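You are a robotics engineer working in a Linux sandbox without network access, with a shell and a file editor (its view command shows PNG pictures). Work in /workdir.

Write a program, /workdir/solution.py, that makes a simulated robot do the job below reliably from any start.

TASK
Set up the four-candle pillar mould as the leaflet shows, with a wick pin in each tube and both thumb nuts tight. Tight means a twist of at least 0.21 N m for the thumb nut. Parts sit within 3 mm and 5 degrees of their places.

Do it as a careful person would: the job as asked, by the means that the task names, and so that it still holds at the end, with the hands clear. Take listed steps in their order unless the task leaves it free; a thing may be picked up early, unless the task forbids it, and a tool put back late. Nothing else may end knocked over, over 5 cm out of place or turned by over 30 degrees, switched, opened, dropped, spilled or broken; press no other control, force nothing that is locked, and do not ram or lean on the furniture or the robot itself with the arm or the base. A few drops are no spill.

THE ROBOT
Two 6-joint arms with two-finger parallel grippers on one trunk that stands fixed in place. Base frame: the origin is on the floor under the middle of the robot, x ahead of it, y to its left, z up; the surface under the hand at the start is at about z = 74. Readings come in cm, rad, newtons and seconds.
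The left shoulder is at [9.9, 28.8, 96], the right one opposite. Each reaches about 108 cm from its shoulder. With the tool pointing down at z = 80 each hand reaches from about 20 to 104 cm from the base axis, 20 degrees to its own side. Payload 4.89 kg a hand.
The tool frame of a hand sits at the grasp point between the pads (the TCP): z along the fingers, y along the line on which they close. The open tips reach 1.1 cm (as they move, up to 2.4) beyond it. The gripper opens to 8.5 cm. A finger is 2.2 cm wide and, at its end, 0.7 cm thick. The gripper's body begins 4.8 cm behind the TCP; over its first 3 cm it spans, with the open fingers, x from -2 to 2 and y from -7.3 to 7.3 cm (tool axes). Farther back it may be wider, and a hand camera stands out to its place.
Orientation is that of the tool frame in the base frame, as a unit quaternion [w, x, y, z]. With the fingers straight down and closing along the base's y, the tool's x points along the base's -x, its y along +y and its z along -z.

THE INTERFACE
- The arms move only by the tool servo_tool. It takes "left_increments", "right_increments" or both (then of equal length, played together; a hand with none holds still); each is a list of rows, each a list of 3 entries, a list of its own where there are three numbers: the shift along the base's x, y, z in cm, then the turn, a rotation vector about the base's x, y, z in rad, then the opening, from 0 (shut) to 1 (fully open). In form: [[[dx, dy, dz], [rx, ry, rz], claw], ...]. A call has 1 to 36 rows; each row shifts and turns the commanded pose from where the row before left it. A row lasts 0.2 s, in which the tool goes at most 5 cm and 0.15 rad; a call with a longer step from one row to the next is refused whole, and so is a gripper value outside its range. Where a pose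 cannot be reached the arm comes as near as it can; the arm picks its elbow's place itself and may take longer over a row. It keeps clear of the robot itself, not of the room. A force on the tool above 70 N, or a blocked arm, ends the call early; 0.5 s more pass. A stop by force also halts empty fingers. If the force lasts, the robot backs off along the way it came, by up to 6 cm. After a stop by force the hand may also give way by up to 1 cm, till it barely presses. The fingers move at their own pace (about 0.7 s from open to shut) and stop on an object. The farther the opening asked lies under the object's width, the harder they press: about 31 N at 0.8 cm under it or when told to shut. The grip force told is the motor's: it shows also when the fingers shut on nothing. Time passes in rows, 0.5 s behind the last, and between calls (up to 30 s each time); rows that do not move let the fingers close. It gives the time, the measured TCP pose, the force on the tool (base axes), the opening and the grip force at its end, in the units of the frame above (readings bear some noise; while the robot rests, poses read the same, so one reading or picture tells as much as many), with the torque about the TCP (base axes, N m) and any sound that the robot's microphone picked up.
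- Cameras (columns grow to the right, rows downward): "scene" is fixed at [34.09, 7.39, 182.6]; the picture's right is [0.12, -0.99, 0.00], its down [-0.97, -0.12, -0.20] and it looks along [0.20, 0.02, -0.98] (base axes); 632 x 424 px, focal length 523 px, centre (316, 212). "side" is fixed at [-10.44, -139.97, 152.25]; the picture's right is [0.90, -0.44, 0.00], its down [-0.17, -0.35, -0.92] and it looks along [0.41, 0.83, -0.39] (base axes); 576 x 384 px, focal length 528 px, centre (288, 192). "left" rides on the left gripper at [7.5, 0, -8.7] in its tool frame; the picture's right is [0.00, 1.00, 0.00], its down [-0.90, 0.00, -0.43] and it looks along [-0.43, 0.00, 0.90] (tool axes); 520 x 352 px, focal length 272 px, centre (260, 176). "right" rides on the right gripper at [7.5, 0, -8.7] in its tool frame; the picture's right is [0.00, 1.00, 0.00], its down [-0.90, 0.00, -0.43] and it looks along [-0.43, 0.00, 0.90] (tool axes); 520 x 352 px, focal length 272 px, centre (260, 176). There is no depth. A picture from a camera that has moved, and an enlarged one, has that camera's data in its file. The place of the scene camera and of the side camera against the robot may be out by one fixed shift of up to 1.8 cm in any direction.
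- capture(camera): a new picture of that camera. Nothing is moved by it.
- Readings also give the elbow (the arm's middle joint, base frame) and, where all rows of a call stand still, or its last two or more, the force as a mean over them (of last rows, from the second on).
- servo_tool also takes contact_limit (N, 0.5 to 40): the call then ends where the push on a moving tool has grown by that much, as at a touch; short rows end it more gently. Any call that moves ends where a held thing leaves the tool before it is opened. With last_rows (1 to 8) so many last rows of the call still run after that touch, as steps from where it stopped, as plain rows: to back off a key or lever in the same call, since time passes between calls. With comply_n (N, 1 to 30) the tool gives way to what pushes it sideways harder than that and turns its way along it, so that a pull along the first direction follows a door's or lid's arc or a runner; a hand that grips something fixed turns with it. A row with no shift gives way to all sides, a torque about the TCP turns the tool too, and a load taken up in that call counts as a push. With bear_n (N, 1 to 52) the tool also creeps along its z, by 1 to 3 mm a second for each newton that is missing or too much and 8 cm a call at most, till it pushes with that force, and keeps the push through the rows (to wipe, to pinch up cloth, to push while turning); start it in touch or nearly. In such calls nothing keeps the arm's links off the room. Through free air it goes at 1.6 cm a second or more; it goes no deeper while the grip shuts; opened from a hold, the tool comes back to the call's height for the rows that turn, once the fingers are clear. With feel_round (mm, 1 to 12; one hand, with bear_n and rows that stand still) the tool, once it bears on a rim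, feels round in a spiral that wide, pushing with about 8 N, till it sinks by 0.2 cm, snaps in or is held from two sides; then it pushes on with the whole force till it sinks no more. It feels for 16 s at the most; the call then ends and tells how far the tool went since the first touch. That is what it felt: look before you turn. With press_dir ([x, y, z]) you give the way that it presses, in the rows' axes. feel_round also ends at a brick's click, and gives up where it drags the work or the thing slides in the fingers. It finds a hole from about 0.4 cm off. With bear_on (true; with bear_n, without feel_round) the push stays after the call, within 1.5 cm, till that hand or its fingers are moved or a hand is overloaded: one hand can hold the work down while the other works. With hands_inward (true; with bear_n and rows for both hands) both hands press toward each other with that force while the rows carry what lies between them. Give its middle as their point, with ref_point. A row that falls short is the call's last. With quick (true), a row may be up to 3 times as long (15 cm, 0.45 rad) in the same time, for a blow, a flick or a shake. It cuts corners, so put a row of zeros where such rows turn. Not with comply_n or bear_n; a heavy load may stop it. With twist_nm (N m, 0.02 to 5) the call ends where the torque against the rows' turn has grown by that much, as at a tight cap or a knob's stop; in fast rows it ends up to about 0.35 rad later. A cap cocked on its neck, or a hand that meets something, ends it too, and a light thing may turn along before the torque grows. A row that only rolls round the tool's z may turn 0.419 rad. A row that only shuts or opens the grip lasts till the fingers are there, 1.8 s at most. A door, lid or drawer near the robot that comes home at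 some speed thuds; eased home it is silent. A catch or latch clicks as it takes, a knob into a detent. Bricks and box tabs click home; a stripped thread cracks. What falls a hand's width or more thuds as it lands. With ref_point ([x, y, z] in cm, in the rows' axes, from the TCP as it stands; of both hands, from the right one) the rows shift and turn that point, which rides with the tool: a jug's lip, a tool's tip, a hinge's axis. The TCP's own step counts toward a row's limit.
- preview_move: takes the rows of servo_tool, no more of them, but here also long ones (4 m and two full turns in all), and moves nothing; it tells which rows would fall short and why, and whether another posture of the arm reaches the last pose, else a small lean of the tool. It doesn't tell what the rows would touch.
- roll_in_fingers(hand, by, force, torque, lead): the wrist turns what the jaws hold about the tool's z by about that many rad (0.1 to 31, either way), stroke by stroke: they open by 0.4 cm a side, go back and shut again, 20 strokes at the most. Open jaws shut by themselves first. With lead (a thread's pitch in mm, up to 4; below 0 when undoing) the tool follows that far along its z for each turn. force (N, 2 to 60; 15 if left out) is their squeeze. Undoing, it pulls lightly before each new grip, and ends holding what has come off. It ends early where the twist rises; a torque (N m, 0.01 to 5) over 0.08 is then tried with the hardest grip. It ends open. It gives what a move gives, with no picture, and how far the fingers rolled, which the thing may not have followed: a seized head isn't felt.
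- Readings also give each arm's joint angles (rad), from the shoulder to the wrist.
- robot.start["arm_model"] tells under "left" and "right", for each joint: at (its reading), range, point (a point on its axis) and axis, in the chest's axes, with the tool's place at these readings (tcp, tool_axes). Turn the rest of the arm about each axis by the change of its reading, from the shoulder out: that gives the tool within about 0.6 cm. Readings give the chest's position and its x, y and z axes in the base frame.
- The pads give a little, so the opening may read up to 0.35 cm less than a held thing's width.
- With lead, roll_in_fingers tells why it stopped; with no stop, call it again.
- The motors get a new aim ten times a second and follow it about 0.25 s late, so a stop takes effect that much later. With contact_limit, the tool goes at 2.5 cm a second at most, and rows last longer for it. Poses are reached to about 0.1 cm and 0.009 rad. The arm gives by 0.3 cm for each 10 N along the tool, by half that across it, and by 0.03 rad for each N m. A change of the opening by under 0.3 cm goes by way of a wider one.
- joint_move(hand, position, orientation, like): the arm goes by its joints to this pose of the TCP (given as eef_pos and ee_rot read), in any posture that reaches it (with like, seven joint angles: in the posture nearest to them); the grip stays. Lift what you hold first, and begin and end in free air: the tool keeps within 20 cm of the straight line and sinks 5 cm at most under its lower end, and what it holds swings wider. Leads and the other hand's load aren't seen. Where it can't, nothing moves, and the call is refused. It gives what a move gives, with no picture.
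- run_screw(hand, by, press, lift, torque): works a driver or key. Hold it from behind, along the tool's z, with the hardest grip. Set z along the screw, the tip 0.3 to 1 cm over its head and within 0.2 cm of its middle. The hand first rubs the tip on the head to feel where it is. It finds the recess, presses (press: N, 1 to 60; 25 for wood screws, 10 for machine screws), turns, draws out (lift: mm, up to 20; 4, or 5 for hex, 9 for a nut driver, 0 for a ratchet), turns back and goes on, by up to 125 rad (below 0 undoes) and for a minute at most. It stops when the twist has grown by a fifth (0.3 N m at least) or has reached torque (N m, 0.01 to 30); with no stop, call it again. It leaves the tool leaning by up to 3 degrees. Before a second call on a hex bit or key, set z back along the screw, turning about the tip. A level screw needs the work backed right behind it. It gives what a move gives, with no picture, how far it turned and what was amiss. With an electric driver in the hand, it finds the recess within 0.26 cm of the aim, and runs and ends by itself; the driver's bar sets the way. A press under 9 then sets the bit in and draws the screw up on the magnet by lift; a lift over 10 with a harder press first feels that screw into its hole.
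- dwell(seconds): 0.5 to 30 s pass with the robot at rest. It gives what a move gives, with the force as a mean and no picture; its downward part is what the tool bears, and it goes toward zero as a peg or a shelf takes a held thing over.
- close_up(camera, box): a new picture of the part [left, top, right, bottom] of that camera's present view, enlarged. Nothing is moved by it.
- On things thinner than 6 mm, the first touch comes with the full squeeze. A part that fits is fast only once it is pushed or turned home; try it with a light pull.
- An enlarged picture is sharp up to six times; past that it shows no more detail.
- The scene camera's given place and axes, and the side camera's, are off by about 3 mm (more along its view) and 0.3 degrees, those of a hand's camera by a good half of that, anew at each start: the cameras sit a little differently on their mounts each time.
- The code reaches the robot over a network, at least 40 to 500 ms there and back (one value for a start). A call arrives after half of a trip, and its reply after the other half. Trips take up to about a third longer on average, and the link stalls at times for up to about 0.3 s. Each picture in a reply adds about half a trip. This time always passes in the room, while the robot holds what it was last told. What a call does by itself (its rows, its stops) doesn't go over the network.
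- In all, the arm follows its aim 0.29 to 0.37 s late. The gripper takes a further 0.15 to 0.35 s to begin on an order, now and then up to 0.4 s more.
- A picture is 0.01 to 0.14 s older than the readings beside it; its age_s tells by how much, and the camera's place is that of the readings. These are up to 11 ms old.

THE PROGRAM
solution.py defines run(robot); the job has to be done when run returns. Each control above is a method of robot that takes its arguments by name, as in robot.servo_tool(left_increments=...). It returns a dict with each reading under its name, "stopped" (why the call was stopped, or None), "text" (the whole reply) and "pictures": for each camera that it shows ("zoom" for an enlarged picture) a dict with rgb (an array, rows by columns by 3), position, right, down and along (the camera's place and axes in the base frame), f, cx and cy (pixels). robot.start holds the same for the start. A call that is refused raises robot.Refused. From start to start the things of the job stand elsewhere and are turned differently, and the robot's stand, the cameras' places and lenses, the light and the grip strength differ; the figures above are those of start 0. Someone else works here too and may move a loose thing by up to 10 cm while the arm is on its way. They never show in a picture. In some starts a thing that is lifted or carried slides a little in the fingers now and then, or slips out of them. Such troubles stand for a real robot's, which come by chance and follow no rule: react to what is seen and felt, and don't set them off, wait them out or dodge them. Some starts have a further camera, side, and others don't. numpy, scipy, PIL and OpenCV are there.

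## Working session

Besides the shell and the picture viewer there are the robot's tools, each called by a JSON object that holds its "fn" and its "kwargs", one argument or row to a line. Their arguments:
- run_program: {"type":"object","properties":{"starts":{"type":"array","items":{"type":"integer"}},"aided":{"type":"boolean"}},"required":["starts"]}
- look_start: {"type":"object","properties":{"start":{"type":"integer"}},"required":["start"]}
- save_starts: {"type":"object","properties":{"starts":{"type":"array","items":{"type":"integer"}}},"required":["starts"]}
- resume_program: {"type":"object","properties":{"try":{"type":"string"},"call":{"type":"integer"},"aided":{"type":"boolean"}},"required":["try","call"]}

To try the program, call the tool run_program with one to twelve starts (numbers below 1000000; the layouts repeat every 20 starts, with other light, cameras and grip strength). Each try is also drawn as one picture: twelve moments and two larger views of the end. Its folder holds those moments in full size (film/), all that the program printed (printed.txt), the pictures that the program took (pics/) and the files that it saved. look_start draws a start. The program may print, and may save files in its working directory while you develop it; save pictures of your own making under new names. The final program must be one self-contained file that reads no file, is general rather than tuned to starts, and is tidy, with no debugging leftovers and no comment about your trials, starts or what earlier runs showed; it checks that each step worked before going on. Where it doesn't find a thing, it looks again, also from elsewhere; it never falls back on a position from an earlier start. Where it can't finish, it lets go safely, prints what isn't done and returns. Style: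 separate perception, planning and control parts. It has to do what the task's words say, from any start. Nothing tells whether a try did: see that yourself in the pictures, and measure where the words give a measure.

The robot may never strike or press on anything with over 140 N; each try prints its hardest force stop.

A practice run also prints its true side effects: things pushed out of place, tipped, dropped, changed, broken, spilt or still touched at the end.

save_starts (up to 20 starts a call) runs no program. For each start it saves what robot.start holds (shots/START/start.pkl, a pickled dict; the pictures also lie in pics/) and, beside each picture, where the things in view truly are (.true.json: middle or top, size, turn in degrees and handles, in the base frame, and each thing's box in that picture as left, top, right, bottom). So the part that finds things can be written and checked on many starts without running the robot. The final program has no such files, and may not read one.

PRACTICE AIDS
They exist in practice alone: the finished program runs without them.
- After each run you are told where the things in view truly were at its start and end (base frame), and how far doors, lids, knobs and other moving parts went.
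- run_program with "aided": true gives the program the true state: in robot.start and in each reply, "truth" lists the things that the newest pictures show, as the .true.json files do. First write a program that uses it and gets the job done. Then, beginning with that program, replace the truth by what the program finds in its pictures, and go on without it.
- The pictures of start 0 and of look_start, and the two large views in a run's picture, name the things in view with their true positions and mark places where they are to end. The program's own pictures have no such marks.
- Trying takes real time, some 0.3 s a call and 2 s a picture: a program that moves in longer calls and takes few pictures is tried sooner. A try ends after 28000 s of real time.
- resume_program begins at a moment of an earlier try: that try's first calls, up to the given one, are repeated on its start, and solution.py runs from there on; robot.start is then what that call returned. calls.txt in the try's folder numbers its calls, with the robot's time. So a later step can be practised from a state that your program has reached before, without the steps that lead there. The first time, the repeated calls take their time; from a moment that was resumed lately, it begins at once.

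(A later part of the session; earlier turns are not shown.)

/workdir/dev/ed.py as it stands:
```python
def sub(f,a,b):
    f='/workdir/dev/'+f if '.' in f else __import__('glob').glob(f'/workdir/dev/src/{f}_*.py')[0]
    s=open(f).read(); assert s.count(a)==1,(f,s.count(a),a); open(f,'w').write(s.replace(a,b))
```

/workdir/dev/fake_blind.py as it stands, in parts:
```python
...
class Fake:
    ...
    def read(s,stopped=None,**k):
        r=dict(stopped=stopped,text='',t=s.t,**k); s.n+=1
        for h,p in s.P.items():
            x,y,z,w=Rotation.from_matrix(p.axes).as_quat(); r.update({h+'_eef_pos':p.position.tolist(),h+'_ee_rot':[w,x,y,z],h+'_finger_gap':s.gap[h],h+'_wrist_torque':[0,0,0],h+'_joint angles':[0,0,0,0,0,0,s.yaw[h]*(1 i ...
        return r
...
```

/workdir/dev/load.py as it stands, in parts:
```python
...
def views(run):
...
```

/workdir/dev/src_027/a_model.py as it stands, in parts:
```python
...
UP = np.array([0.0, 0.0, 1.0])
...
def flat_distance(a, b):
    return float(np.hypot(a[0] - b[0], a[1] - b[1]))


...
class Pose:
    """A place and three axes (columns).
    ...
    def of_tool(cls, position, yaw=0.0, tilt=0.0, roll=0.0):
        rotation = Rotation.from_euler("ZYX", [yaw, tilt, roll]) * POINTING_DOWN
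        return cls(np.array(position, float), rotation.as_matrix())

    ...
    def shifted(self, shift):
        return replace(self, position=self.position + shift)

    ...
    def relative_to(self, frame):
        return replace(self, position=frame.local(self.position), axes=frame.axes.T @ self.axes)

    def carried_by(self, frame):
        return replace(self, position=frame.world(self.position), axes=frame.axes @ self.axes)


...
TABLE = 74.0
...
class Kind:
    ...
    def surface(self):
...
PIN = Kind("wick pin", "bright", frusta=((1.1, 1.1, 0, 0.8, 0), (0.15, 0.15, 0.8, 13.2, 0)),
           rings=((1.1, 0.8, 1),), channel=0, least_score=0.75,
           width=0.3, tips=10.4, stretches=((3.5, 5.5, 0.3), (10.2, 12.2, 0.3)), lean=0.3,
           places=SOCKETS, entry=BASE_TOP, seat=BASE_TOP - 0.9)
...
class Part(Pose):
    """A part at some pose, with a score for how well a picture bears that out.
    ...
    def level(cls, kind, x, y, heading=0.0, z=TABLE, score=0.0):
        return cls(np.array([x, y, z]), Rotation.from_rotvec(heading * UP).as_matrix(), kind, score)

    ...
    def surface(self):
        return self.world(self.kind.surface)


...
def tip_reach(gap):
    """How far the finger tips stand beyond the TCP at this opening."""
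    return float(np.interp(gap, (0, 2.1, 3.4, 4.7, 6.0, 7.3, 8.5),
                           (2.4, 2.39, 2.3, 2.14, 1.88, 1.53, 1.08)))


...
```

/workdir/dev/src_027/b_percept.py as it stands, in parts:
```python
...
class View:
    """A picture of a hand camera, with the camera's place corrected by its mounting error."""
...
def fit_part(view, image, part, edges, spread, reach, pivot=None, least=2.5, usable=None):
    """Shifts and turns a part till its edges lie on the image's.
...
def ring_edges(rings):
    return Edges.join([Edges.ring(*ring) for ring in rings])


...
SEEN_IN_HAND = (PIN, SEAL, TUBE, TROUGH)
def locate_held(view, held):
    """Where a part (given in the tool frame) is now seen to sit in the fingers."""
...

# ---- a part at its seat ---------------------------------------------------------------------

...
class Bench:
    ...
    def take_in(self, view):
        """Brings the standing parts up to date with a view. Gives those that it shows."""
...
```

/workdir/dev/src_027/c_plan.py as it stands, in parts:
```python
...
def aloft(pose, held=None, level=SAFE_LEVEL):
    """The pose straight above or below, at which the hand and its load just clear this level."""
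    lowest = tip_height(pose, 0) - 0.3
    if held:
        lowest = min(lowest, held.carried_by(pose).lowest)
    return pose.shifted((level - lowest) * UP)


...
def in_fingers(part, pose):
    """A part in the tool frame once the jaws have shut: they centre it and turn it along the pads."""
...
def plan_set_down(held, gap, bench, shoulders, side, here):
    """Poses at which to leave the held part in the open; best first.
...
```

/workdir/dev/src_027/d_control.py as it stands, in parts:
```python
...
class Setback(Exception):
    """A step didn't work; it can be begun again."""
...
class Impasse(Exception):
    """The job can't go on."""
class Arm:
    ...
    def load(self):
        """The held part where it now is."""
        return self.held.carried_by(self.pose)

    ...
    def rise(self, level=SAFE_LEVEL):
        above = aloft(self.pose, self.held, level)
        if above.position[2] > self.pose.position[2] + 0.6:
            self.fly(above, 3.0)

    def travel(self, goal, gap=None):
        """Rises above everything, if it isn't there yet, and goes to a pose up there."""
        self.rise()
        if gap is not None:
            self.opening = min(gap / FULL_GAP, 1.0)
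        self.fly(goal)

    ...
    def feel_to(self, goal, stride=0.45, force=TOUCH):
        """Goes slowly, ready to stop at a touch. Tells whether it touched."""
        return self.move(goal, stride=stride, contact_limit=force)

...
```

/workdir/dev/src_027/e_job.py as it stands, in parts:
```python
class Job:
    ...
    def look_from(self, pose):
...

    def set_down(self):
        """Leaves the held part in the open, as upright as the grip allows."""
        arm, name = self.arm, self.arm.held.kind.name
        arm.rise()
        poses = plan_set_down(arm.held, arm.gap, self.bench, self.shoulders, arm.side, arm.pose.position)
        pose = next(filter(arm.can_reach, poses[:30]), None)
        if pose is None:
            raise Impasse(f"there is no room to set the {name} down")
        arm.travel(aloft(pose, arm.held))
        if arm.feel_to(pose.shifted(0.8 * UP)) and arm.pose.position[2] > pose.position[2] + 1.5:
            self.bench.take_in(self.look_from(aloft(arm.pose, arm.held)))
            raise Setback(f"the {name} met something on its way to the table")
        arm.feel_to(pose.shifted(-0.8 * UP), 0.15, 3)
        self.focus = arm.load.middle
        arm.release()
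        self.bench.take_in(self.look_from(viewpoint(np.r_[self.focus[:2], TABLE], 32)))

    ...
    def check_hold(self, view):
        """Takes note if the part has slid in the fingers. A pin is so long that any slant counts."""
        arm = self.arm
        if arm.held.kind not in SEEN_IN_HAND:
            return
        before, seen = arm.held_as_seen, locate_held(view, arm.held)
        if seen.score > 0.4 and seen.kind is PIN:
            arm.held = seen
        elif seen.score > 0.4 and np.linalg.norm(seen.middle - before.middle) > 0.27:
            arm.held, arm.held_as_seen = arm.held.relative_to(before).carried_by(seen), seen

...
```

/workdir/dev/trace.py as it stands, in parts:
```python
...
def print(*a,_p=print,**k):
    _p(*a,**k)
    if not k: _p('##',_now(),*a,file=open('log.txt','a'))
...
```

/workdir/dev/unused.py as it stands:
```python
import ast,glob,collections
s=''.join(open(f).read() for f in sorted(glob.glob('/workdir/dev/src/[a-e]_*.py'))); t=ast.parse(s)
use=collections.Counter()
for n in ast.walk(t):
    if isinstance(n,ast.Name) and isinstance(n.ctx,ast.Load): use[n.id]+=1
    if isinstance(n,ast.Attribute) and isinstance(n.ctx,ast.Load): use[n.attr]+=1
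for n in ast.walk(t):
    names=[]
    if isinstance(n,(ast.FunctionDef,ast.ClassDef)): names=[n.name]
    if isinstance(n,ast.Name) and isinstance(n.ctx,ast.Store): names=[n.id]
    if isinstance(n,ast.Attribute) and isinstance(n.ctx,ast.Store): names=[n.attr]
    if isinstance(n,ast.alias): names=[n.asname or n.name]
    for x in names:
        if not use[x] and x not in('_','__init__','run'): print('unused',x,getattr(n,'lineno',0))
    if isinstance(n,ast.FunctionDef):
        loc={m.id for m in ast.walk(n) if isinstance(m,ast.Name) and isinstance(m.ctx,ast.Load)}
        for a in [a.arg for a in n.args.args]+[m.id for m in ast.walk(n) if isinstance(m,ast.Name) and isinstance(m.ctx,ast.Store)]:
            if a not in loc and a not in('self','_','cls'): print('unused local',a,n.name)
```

View /workdir/dev/m.png

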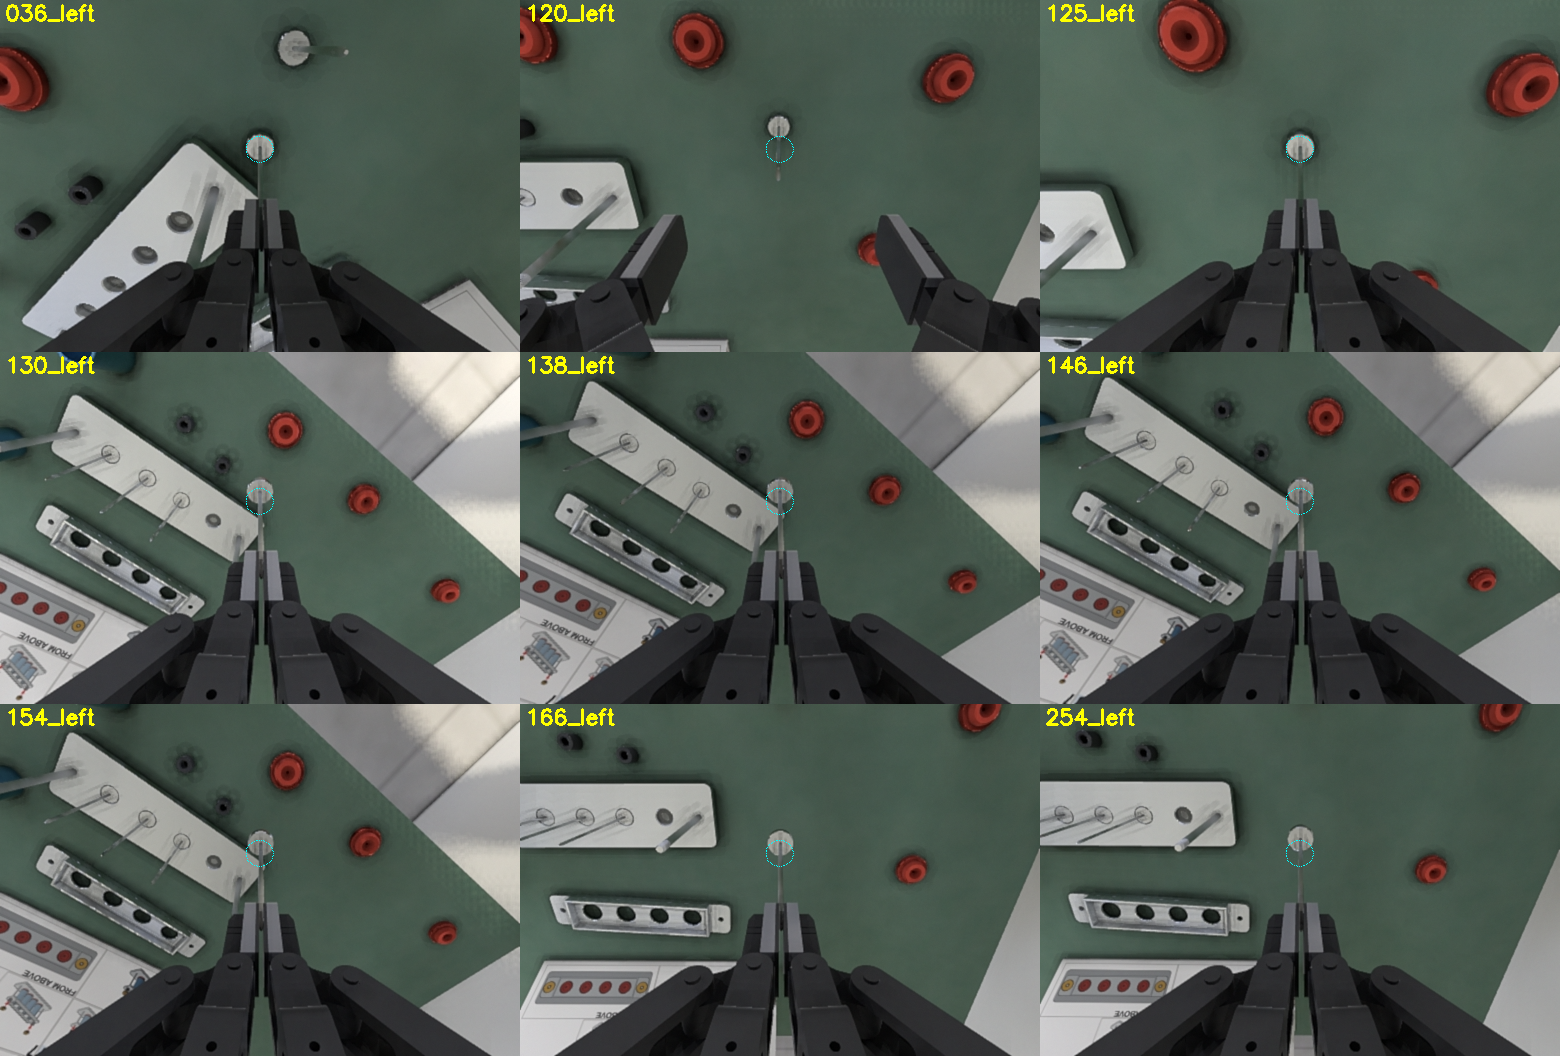

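```bash
cd /workdir/dev; cat > holds.py <<'E'
exec(open("load.py").read())
import os
from multiprocessing import Pool
def pairs(run):
    out=[];first=None
    for n,v in views(run).items():
        if v.label=='pick' and v.held is not None: first=v
        elif v.label=='insert' and first is not None and v.held is not None:
            out.append((run[8:],n,first,v)); first=None
    return out
if __name__=='__main__':
    runs=[r for r in sorted(glob.glob('../runs/02[0-9]*')) if os.path.exists(r+'/rec.pkl')]
    A=sum(map(pairs,runs),[])
    D=[]
    for run,n,a,b in A:
        if a.held.kind is not PIN: continue
        sa=locate_held(a,a.held); sb=locate_held(b,a.held)
        def free(v,h): return fit_part(v,v.rgb.min(axis=2),h.carried_by(v.tool),ring_edges(PIN.rings),(2,2,5,0,0,0),0.4,least=4).relative_to(v.tool)
        fa,fb=free(a,sa),free(b,sb)
        D.append((run,n,*(sa.position-a.held.position)[:2],*(sb.position-sa.position)[:2],fa.position[2]-a.held.position[2],fb.position[2]-fa.position[2],sa.score,sb.score))
    X=np.array([d[2:] for d in D]); print(len(X),'pick dx dy | carry dx dy | depth pick, change | scores')
    for q in (0,2,10,50,90,98,100): print(q,np.percentile(X,q,axis=0).round(2))
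    for d in D:
        if abs(d[4])>.09 or d[-1]<.5: print(d[:2],np.round(d[2:],2))
E
time python3 holds.py; grep -h SLID ../runs/0[12]*/log.txt | head -30
```

```text
112 pick dx dy | carry dx dy | depth pick, change | scores
0 [-0.1  -0.02 -0.04 -0.03 -0.54 -0.45  0.9   0.62]
2 [-0.07 -0.01 -0.02 -0.02 -0.48 -0.39  0.9   0.63]
10 [-0.05  0.01 -0.01 -0.02 -0.32 -0.31  0.92  0.69]
50 [ 0.02  0.03  0.02 -0.   -0.07 -0.06  0.96  0.81]
90 [0.1  0.07 0.03 0.01 0.15 0.13 0.98 0.96]
98 [0.13 0.08 0.05 0.02 0.28 0.31 0.98 0.98]
100 [0.16 0.1  0.07 0.04 0.36 0.36 0.98 0.98]
     SLID [429 1005.7] [-0.00 0.01 0.53] [0.00 0.00 -1.00]
real	0m21.366s
user	0m18.683s
sys	0m2.686s
```

```bash
cd /workdir/dev; python3 - <<'E'
from ed import sub
sub('b','''# ---- a part at its seat ---''','''def follow_held(view, held):
    """Where an upright part is seen that may have slid a good way down in the fingers.

    To the camera, a pin that has slid looks much like one that leans; sliding is the likelier.
    """
    options = []
    for slide in np.arange(0, 2.8, 0.25 if held.kind is PIN else 0.9):
        guess = held.shifted(-slide * held.axis)
        seen = locate_held(view, guess)
        options.append((seen.score - flat_distance(seen.position, guess.position) - 0.1 * slide, seen))
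    return max(options, key=lambda option: option[0])[1]


# ---- a part at its seat ---''')
E
cat > tmp.py <<'E'
exec(open("holds.py").read().split("if __name__")[0])
def one(run):
    out=[]
    for run,n,a,b in pairs(run):
        k=a.held.kind; sa=locate_held(a,a.held); h=sa if k is PIN else a.held
        old=locate_held(b,a.held); row=[k.name,run,n,np.linalg.norm(old.position-sa.position),old.score]
        for d in (0,.4,.8,1.3,2.2):
            s=follow_held(b,h.shifted(d*h.axis)); row+=[flat_distance(s.position,sa.position),(s.position-sa.position)[2],s.score]
        out.append(row)
    return out
runs=[r for r in sorted(glob.glob('../runs/02[0-9]*')) if os.path.exists(r+'/rec.pkl')]
A=sum(Pool(4).map(one,runs),[])
for k in SEEN_IN_HAND:
    X=np.array([a[3:] for a in A if a[0]==k.name]); print(k.name,len(X),'old shift, score | lateral, z, score for slides 0 .4 .8 1.3 2.2')
    for q in (0,5,50,95,100): print('  ',q,np.percentile(X,q,axis=0).round(2))
def view(name,gap):
    p=json.load(open(f'keep1412/{name}.json')); p['rgb']=np.array(Image.open(f'keep1412/{name}.png').convert('RGB')); return View(p,gap)
held=locate_held(view('125_left',.3),in_fingers(Part.level(PIN,0,0),Pose.of_tool([0,0,TABLE+PIN.tips+tip_reach(.3)])))
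for name in ('130_left','138_left','146_left','154_left','166_left','208_left','254_left'):
    t=time.time(); s=follow_held(view(name,.3),held); print(name,s.position-held.position,round(s.score,2),round(time.time()-t,2))
E
python3 tmp.py
```

```text
wick pin 112 old shift, score | lateral, z, score for slides 0 .4 .8 1.3 2.2
   0 [ 0.    0.62  0.   -0.06  0.62  0.   -0.18  0.62  0.   -0.1   0.62  0.   -0.1   0.62  0.   -0.23  0.62]
   5 [ 0.01  0.65  0.01 -0.04  0.65  0.01 -0.17  0.67  0.01 -0.09  0.67  0.01 -0.09  0.67  0.01 -0.18  0.65]
   50 [ 0.03  0.81  0.02 -0.01  0.81  0.02  0.07  0.81  0.03 -0.05  0.81  0.03 -0.05  0.81  0.02  0.03  0.81]
   95 [0.06 0.96 0.05 0.01 0.97 0.07 0.1  0.96 0.06 0.18 0.97 0.06 0.18 0.97 0.05 0.06 0.96]
   100 [0.07 0.98 0.07 0.24 0.98 0.1  0.11 0.98 0.08 0.2  0.98 0.08 0.2  0.98 0.11 0.06 0.98]
seal 112 old shift, score | lateral, z, score for slides 0 .4 .8 1.3 2.2
   0 [ 0.01  0.43  0.   -0.04  0.43  0.   -0.04  0.49  0.01 -0.04  0.49  0.   -0.04  0.49  0.   -0.04  0.49]
   5 [0.02 0.71 0.01 0.01 0.71 0.01 0.01 0.7  0.01 0.01 0.72 0.01 0.   0.72 0.01 0.   0.72]
   50 [0.08 0.83 0.03 0.07 0.83 0.03 0.07 0.85 0.03 0.07 0.87 0.03 0.07 0.87 0.03 0.07 0.87]
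   95 [0.19 0.92 0.09 0.17 0.92 0.09 0.16 0.94 0.09 0.17 0.95 0.09 0.16 0.95 0.09 0.16 0.95]
   100 [0.25 0.96 0.12 0.23 0.96 0.12 0.22 0.98 0.12 0.23 1.   0.12 0.22 1.   0.12 0.22 1.  ]
tube 112 old shift, score | lateral, z, score for slides 0 .4 .8 1.3 2.2
   0 [ 0.02  0.4   0.01 -0.07  0.4   0.   -0.08  0.4   0.01 -0.99  0.17  0.   -1.25  0.17  0.   -2.37  0.  ]
   5 [ 0.02  0.5   0.01 -0.05  0.5   0.01 -0.07  0.49  0.01 -0.86  0.21  0.01 -0.07  0.49  0.01 -0.07  0.49]
   50 [ 0.05  0.59  0.05  0.    0.59  0.04 -0.01  0.59  0.04  0.    0.59  0.04 -0.01  0.59  0.04 -0.01  0.59]
   95 [0.1  0.65 0.08 0.05 0.65 0.08 0.03 0.64 0.24 0.05 0.65 0.08 0.03 0.64 0.08 0.03 0.64]
   100 [0.13 0.68 0.12 0.07 0.68 0.11 0.06 0.68 0.29 0.08 0.68 0.37 0.06 0.68 0.37 0.06 0.68]
pouring trough 28 old shift, score | lateral, z, score for slides 0 .4 .8 1.3 2.2
   0 [ 0.    0.63  0.   -0.08  0.63  0.   -0.09  0.64  0.   -0.1   0.63  0.   -0.1   0.62  0.   -0.1   0.62]
   5 [ 0.01  0.66  0.01 -0.07  0.66  0.   -0.08  0.68  0.   -0.08  0.67  0.01 -0.08  0.64  0.01 -0.08  0.64]
   50 [ 0.04  0.74  0.03 -0.01  0.74  0.02 -0.01  0.74  0.02 -0.02  0.73  0.02 -0.02  0.75  0.02 -0.02  0.75]
   95 [0.1  0.87 0.06 0.05 0.87 0.07 0.05 0.87 0.07 0.05 0.87 0.07 0.05 0.87 0.07 0.05 0.87]
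   100 [0.1  0.89 0.06 0.06 0.89 0.07 0.05 0.89 0.07 0.05 0.89 0.07 0.05 0.89 0.07 0.05 0.89]
130_left [ 0.092 -0.027  1.719] 0.94 0.16
138_left [ 0.024 -0.019  1.953] 0.9 0.17
146_left [0.08  0.052 1.743] 0.92 0.16
154_left [0.02  0.049 1.963] 0.9 0.16
166_left [0.038 0.021 1.968] 0.96 0.15
208_left [0.033 0.023 2.46 ] 0.83 0.15
254_left [0.226 0.031 2.701] 0.81 0.14
```

```bash
cd /workdir/dev; python3 - <<'E'
from ed import sub
sub('b','np.arange(0, 2.8, 0.25 if held.kind is PIN else 0.9)','np.arange(0, 2.8, 0.25)')
sub('e','''        before, seen = arm.held_as_seen, locate_held(view, arm.held)
        if seen.score > 0.4 and seen.kind is PIN:
            arm.held = seen
''','''        before, seen = arm.held_as_seen, follow_held(view, arm.held_as_seen)
        if seen.score > 0.4 and seen.kind is PIN:
            arm.held = arm.held_as_seen = seen
''')
sub('e','''    def set_down(self):
        """Leaves the held part in the open, as upright as the grip allows."""
        arm, name = self.arm, self.arm.held.kind.name
        arm.rise()
        poses = plan_set_down(arm.held, arm.gap, self.bench, self.shoulders, arm.side, arm.pose.position)
        pose = next(filter(arm.can_reach, poses[:30]), None)
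        if pose is None:
            raise Impasse(f"there is no room to set the {name} down")
        arm.travel(aloft(pose, arm.held))
        if arm.feel_to(pose.shifted(0.8 * UP)) and arm.pose.position[2] > pose.position[2] + 1.5:
            self.bench.take_in(self.look_from(aloft(arm.pose, arm.held)))
            raise Setback(f"the {name} met something on its way to the table")
        arm.feel_to(pose.shifted(-0.8 * UP), 0.15, 3)
        self.focus = arm.load.middle
''','''    def lower_to_table(self):
        """Lowers the held part at a free spot till it touches. Gives how much too early that was."""
        arm = self.arm
        arm.rise()
        poses = plan_set_down(arm.held, arm.gap, self.bench, self.shoulders, arm.side, arm.pose.position)
        pose = next(filter(arm.can_reach, poses[:30]), None)
        if pose is None:
            raise Impasse(f"there is no room to set the {arm.held.kind.name} down")
        arm.travel(aloft(pose, arm.held))
        if not arm.feel_to(pose.shifted(0.8 * UP)):
            arm.feel_to(pose.shifted(-0.8 * UP), 0.15, 3)
        return arm.pose.position[2] - pose.position[2]

    def set_down(self):
        """Leaves the held part in the open, as upright as the grip allows.

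        An early touch may be an unseen thing; if it comes at a second spot too, the part hangs low.
        """
        arm = self.arm
        if self.lower_to_table() > 1.5:
            self.bench.bumps.append(arm.load.surface())
            self.bench.take_in(self.look_from(aloft(arm.pose, arm.held)))
            self.lower_to_table()
        self.focus = arm.load.middle
''')
E
python3 tmp.py | grep -v "^   5\|^   95\|^   50"; python3 unused.py; awk 'length>105' src/*.py; grep -h -B3 SETDOWN ../runs/02*/log.txt | grep touch | cut -c1-150 | head -40
```

```text
wick pin 112 old shift, score | lateral, z, score for slides 0 .4 .8 1.3 2.2
   0 [ 0.    0.62  0.   -0.06  0.62  0.   -0.18  0.62  0.   -0.1   0.62  0.   -0.1   0.62  0.   -0.23  0.62]
   100 [0.07 0.98 0.07 0.24 0.98 0.1  0.11 0.98 0.08 0.2  0.98 0.08 0.2  0.98 0.11 0.06 0.98]
seal 112 old shift, score | lateral, z, score for slides 0 .4 .8 1.3 2.2
   0 [ 0.01  0.43  0.   -0.04  0.43  0.   -0.04  0.49  0.01 -0.04  0.49  0.   -0.03  0.52  0.01 -0.07  0.52]
   100 [0.25 0.96 0.12 0.23 0.96 0.12 0.22 0.98 0.12 0.23 1.   0.12 0.22 1.   0.12 0.22 1.  ]
tube 112 old shift, score | lateral, z, score for slides 0 .4 .8 1.3 2.2
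   0 [ 0.02  0.4   0.01 -0.07  0.4   0.   -0.08  0.4   0.   -0.88  0.17  0.   -1.1   0.17  0.   -2.37  0.  ]
   100 [0.13 0.68 0.12 0.07 0.68 0.11 0.06 0.68 0.24 0.05 0.68 0.32 0.05 0.68 0.3  0.04 0.68]
pouring trough 28 old shift, score | lateral, z, score for slides 0 .4 .8 1.3 2.2
   0 [ 0.    0.63  0.   -0.08  0.63  0.   -0.09  0.64  0.   -0.1   0.63  0.   -0.1   0.62  0.01 -0.11  0.64]
   100 [0.1  0.89 0.06 0.06 0.89 0.07 0.05 0.89 0.07 0.05 0.89 0.07 0.05 0.89 0.07 0.05 0.89]
130_left [ 0.092 -0.027  1.719] 0.94 0.16
138_left [ 0.024 -0.019  1.953] 0.9 0.16
146_left [0.08  0.052 1.743] 0.92 0.16
154_left [0.02  0.049 1.963] 0.9 0.15
166_left [0.038 0.021 1.968] 0.96 0.15
208_left [0.033 0.023 2.46 ] 0.83 0.14
254_left [0.226 0.031 2.701] 0.81 0.14
     touch [330 761.5] tcp [67.70 -21.97 77.07] goal z 76.29 foot [-26.00 5.04 73.98] F [-0.5, 0.6, 0.2] (0.15, 3)
     touch [385 892.4] tcp [59.69 -26.01 77.00] goal z 76.20 foot [-29.99 13.12 74.00] F [-0.2, 0.3, -0.5] (0.15, 3)
     touch [75 198.1] tcp [51.88 -18.17 76.55] goal z 75.77 foot [-8.35 18.39 75.08] F [-0.5, 0.2, 0.8] (0.15, 3)
     touch [101 280.2] tcp [51.00 -19.95 79.87] goal z 79.00 foot [-14.07 15.47 74.16] F [0.6, 0.5, 0.6] (0.15, 3)
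     touch [428 1186.3] tcp [54.27 2.07 76.57] goal z 75.72 foot [7.97 13.15 74.36] F [0.1, 0.9, -0.5] (0.15, 3)
     touch [339 847.2] tcp [57.67 -2.02 76.79] goal z 75.98 foot [4.00 14.99 74.01] F [-0.7, -0.1, 0.7] (0.15, 3)
     touch [325 845.9] tcp [69.99 -19.93 77.01] goal z 76.20 foot [-23.95 3.06 74.01] F [-0.4, -0.3, -0.6] (0.15, 3)
     touch [402 1166.4] tcp [69.95 -20.00 76.92] goal z 76.10 foot [-23.99 3.12 74.02] F [-0.5, -0.5, 0.5] (0.15, 3)
     touch [114 278.0] tcp [66.87 18.12 77.17] goal z 76.38 foot [20.33 8.30 75.08] F [-0.5, -1.1, -0.8] (0.15, 3)
     touch [140 352.4] tcp [68.09 19.08 79.80] goal z 78.80 foot [25.46 4.10 74.43] F [1.5, -0.8, 0.6] (0.15, 3)
     touch [497 1187.0] tcp [57.59 -1.85 76.84] goal z 76.05 foot [4.11 14.99 73.99] F [-0.5, 1.0, 0.8] (0.15, 3)
     touch [323 824.0] tcp [69.97 -20.07 77.14] goal z 76.35 foot [-24.03 2.98 73.99] F [-0.8, 0.0, 1.0] (0.15, 3)
     touch [405 1145.9] tcp [67.90 -21.91 76.72] goal z 75.93 foot [-25.92 5.08 73.99] F [-0.9, 0.4, 0.0] (0.15, 3)
     touch [236 590.6] tcp [54.90 0.09 82.42] goal z 81.42 foot [6.02 17.41 74.39] F [0.4, -0.3, 0.6] (0.15, 3)
```

```bash
cd /workdir/dev; sed -i 's/h=sa if k is PIN else a.held/h=sa/' tmp.py; python3 tmp.py | grep -v "^   50" | sed -n 6,20p
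```

```text
seal 112 old shift, score | lateral, z, score for slides 0 .4 .8 1.3 2.2
   0 [ 0.01  0.43  0.   -0.02  0.56  0.01 -0.02  0.44  0.01 -0.01  0.52  0.01 -0.01  0.54  0.   -0.02  0.56]
   5 [0.02 0.71 0.01 0.01 0.75 0.01 0.01 0.76 0.01 0.02 0.77 0.01 0.02 0.74 0.01 0.01 0.76]
   95 [0.19 0.92 0.09 0.18 0.93 0.09 0.18 0.95 0.09 0.18 0.96 0.09 0.18 0.95 0.09 0.17 0.96]
   100 [0.25 0.96 0.14 0.24 0.96 0.14 0.24 0.96 0.14 0.24 0.98 0.14 0.24 0.98 0.13 0.24 0.98]
tube 112 old shift, score | lateral, z, score for slides 0 .4 .8 1.3 2.2
   0 [ 0.02  0.4   0.   -0.04  0.4   0.   -0.06  0.4   0.   -0.07  0.4   0.   -0.07  0.4   0.   -0.07  0.4 ]
   5 [ 0.02  0.5   0.02 -0.03  0.51  0.01 -0.04  0.51  0.01 -0.06  0.51  0.01 -0.06  0.51  0.01 -0.06  0.51]
   95 [0.1  0.65 0.09 0.08 0.66 0.09 0.06 0.66 0.08 0.04 0.64 0.08 0.04 0.64 0.08 0.04 0.65]
   100 [0.13 0.68 0.13 0.1  0.68 0.12 0.08 0.67 0.12 0.06 0.67 0.12 0.06 0.67 0.12 0.07 0.67]
pouring trough 28 old shift, score | lateral, z, score for slides 0 .4 .8 1.3 2.2
   0 [ 0.    0.63  0.   -0.06  0.64  0.   -0.07  0.63  0.   -0.07  0.64  0.01 -0.08  0.66  0.   -0.08  0.65]
   5 [ 0.01  0.66  0.01 -0.06  0.65  0.01 -0.06  0.65  0.01 -0.07  0.66  0.01 -0.07  0.67  0.01 -0.07  0.65]
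   95 [0.1  0.87 0.05 0.05 0.88 0.05 0.05 0.88 0.05 0.05 0.88 0.06 0.05 0.88 0.06 0.05 0.87]
   100 [0.1  0.89 0.06 0.06 0.89 0.06 0.05 0.89 0.06 0.05 0.89 0.07 0.05 0.89 0.07 0.05 0.89]
```

```bash
cd /workdir/dev; python3 - <<'E'
from ed import sub
sub('e','before.middle) > 0.27:','before.middle) > 0.3:')
E
cat > tmp.py <<'E'
exec(open("holds.py").read().split("if __name__")[0])
def one(run):
    return [(v.held.kind.name,round(locate_held(v,v.held).score,2),run[8:],n) for n,v in views(run).items() if v.label=='pick' and v.held is not None]
runs=[r for r in sorted(glob.glob('../runs/02[0-9]*')) if os.path.exists(r+'/rec.pkl')]
A=sum(Pool(4).map(one,runs),[])
for k in SEEN_IN_HAND: print(k.name,[a[1:] for a in sorted(a for a in A if a[0]==k.name)[:6]])
E
python3 tmp.py; cd ../runs; for s in 301 668 811 934 1056; do echo $s; grep -c capture 027_start$s/calls.txt; done; grep -h -A2 "missed the" 02[3-6]*/log.txt | cut -c1-140; grep -h -B1 "missed the" 02[3-6]*/log.txt | cut -c1-140
```

```text
wick pin [(0.9, '020_start32', 99), (0.9, '022_start21', 69), (0.9, '023_start29', 49), (0.9, '024_start37', 91), (0.9, '025_start72', 151), (0.92, '022_start21', 90)]
seal [(0.72, '023_start22', 202), (0.73, '022_start21', 155), (0.73, '024_start33', 163), (0.74, '023_start29', 113), (0.74, '023_start29', 176), (0.75, '022_start34', 192)]
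tube [(0.34, '024_start33', 266), (0.45, '025_start39', 227), (0.49, '024_start35', 224), (0.51, '020_start25', 239), (0.51, '023_start31', 222), (0.51, '025_start44', 237)]
pouring trough [(0.56, '022_start52', 290), (0.56, '025_start72', 446), (0.6, '020_start32', 309), (0.61, '025_start39', 290), (0.63, '025_start38', 304), (0.64, '023_start29', 283)]
301
101
668
102
811
103
934
100
1056
100
## [274 645.6] Trying again: the fingers missed the seal.
[279 645.6] TAKE seal right [62.1 14.8 75.0] 0.69  ang [0 0] room 2.00 gap 5.2 
     got gap 3.31 N 38.6 held [0.07 0.00 3.26] [0.00 0.00 -1.00]
--
## [139 326.4] Trying again: the fingers missed the seal.
[144 326.4] TAKE seal right [59.9 0.7 75.0] 0.81  ang [0 0] room 2.00 gap 5.2  true [59.9, 0.6, 75.0] tilt 0
     got gap 3.28 N 22.2 held [-0.02 -0.00 3.42] [-0.00 0.00 -1.00]
[268 617.7] TAKE seal right [58.5 5.6 75.0] 0.60  ang [0 0] room 2.00 gap 5.2 
## [274 645.6] Trying again: the fingers missed the seal.
--
[134 292.9] TAKE seal right [61.7 7.1 75.0] 0.95  ang [0 0] room 2.00 gap 5.2  true [61.7, 7.0, 75.0] tilt 0
## [139 326.4] Trying again: the fingers missed the seal.
```

```bash
cd /workdir/dev; ls; cat mk.sh; diff <(cat src/[a-e]_*.py) final_027.py | head -200
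```

```text
cal1.npy
cal2.npy
calt.py
cases.py
ctl.py
ed.py
ends.py
exp.py
exp2.py
exp2_head.py
fake.py
fake_blind.py
final_027.py
holds.py
hook.py
keep1412
lay.py
lib.py
load.py
m.png
m2.png
m3.png
m_scene0.png
m_scene1.png
margins.py
mk.sh
mont.py
reach.py
sh.py
src
src_019
src_020
src_024
src_025
src_027
src_old
t1.py
t2.py
t3.py
t4.py
tmp.py
trace.py
unused.py
#!/bin/bash
# mk.sh exp | dev | final
cd /workdir
case $1 in
 exp) cat dev/src/[a-e]_*.py dev/hook.py dev/trace.py dev/exp.py > solution.py;;
 dev) cat dev/src/[a-e]_*.py dev/hook.py dev/trace.py > solution.py;;
 final) cat dev/src/[a-e]_*.py > solution.py;;
esac
python3 -c "import ast;ast.parse(open('solution.py').read())"; date
873,885d872
< def follow_held(view, held):
<     """Where an upright part is seen that may have slid a good way down in the fingers.
< 
<     To the camera, a pin that has slid looks much like one that leans; sliding is the likelier.
<     """
<     options = []
<     for slide in np.arange(0, 2.8, 0.25):
<         guess = held.shifted(-slide * held.axis)
<         seen = locate_held(view, guess)
<         options.append((seen.score - flat_distance(seen.position, guess.position) - 0.1 * slide, seen))
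<     return max(options, key=lambda option: option[0])[1]
< 
< 
1768,1770c1755,1757
<     def lower_to_table(self):
<         """Lowers the held part at a free spot till it touches. Gives how much too early that was."""
<         arm = self.arm
---
>     def set_down(self):
>         """Leaves the held part in the open, as upright as the grip allows."""
>         arm, name = self.arm, self.arm.held.kind.name
1775c1762
<             raise Impasse(f"there is no room to set the {arm.held.kind.name} down")
---
>             raise Impasse(f"there is no room to set the {name} down")
1777,1788c1764
<         if not arm.feel_to(pose.shifted(0.8 * UP)):
<             arm.feel_to(pose.shifted(-0.8 * UP), 0.15, 3)
<         return arm.pose.position[2] - pose.position[2]
< 
<     def set_down(self):
<         """Leaves the held part in the open, as upright as the grip allows.
< 
<         An early touch may be an unseen thing; if it comes at a second spot too, the part hangs low.
<         """
<         arm = self.arm
<         if self.lower_to_table() > 1.5:
<             self.bench.bumps.append(arm.load.surface())
---
>         if arm.feel_to(pose.shifted(0.8 * UP)) and arm.pose.position[2] > pose.position[2] + 1.5:
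1790c1766,1767
<             self.lower_to_table()
---
>             raise Setback(f"the {name} met something on its way to the table")
>         arm.feel_to(pose.shifted(-0.8 * UP), 0.15, 3)
1835c1812
<         before, seen = arm.held_as_seen, follow_held(view, arm.held_as_seen)
---
>         before, seen = arm.held_as_seen, locate_held(view, arm.held)
1837,1838c1814,1815
<             arm.held = arm.held_as_seen = seen
<         elif seen.score > 0.4 and np.linalg.norm(seen.middle - before.middle) > 0.3:
---
>             arm.held = seen
>         elif seen.score > 0.4 and np.linalg.norm(seen.middle - before.middle) > 0.27:
```

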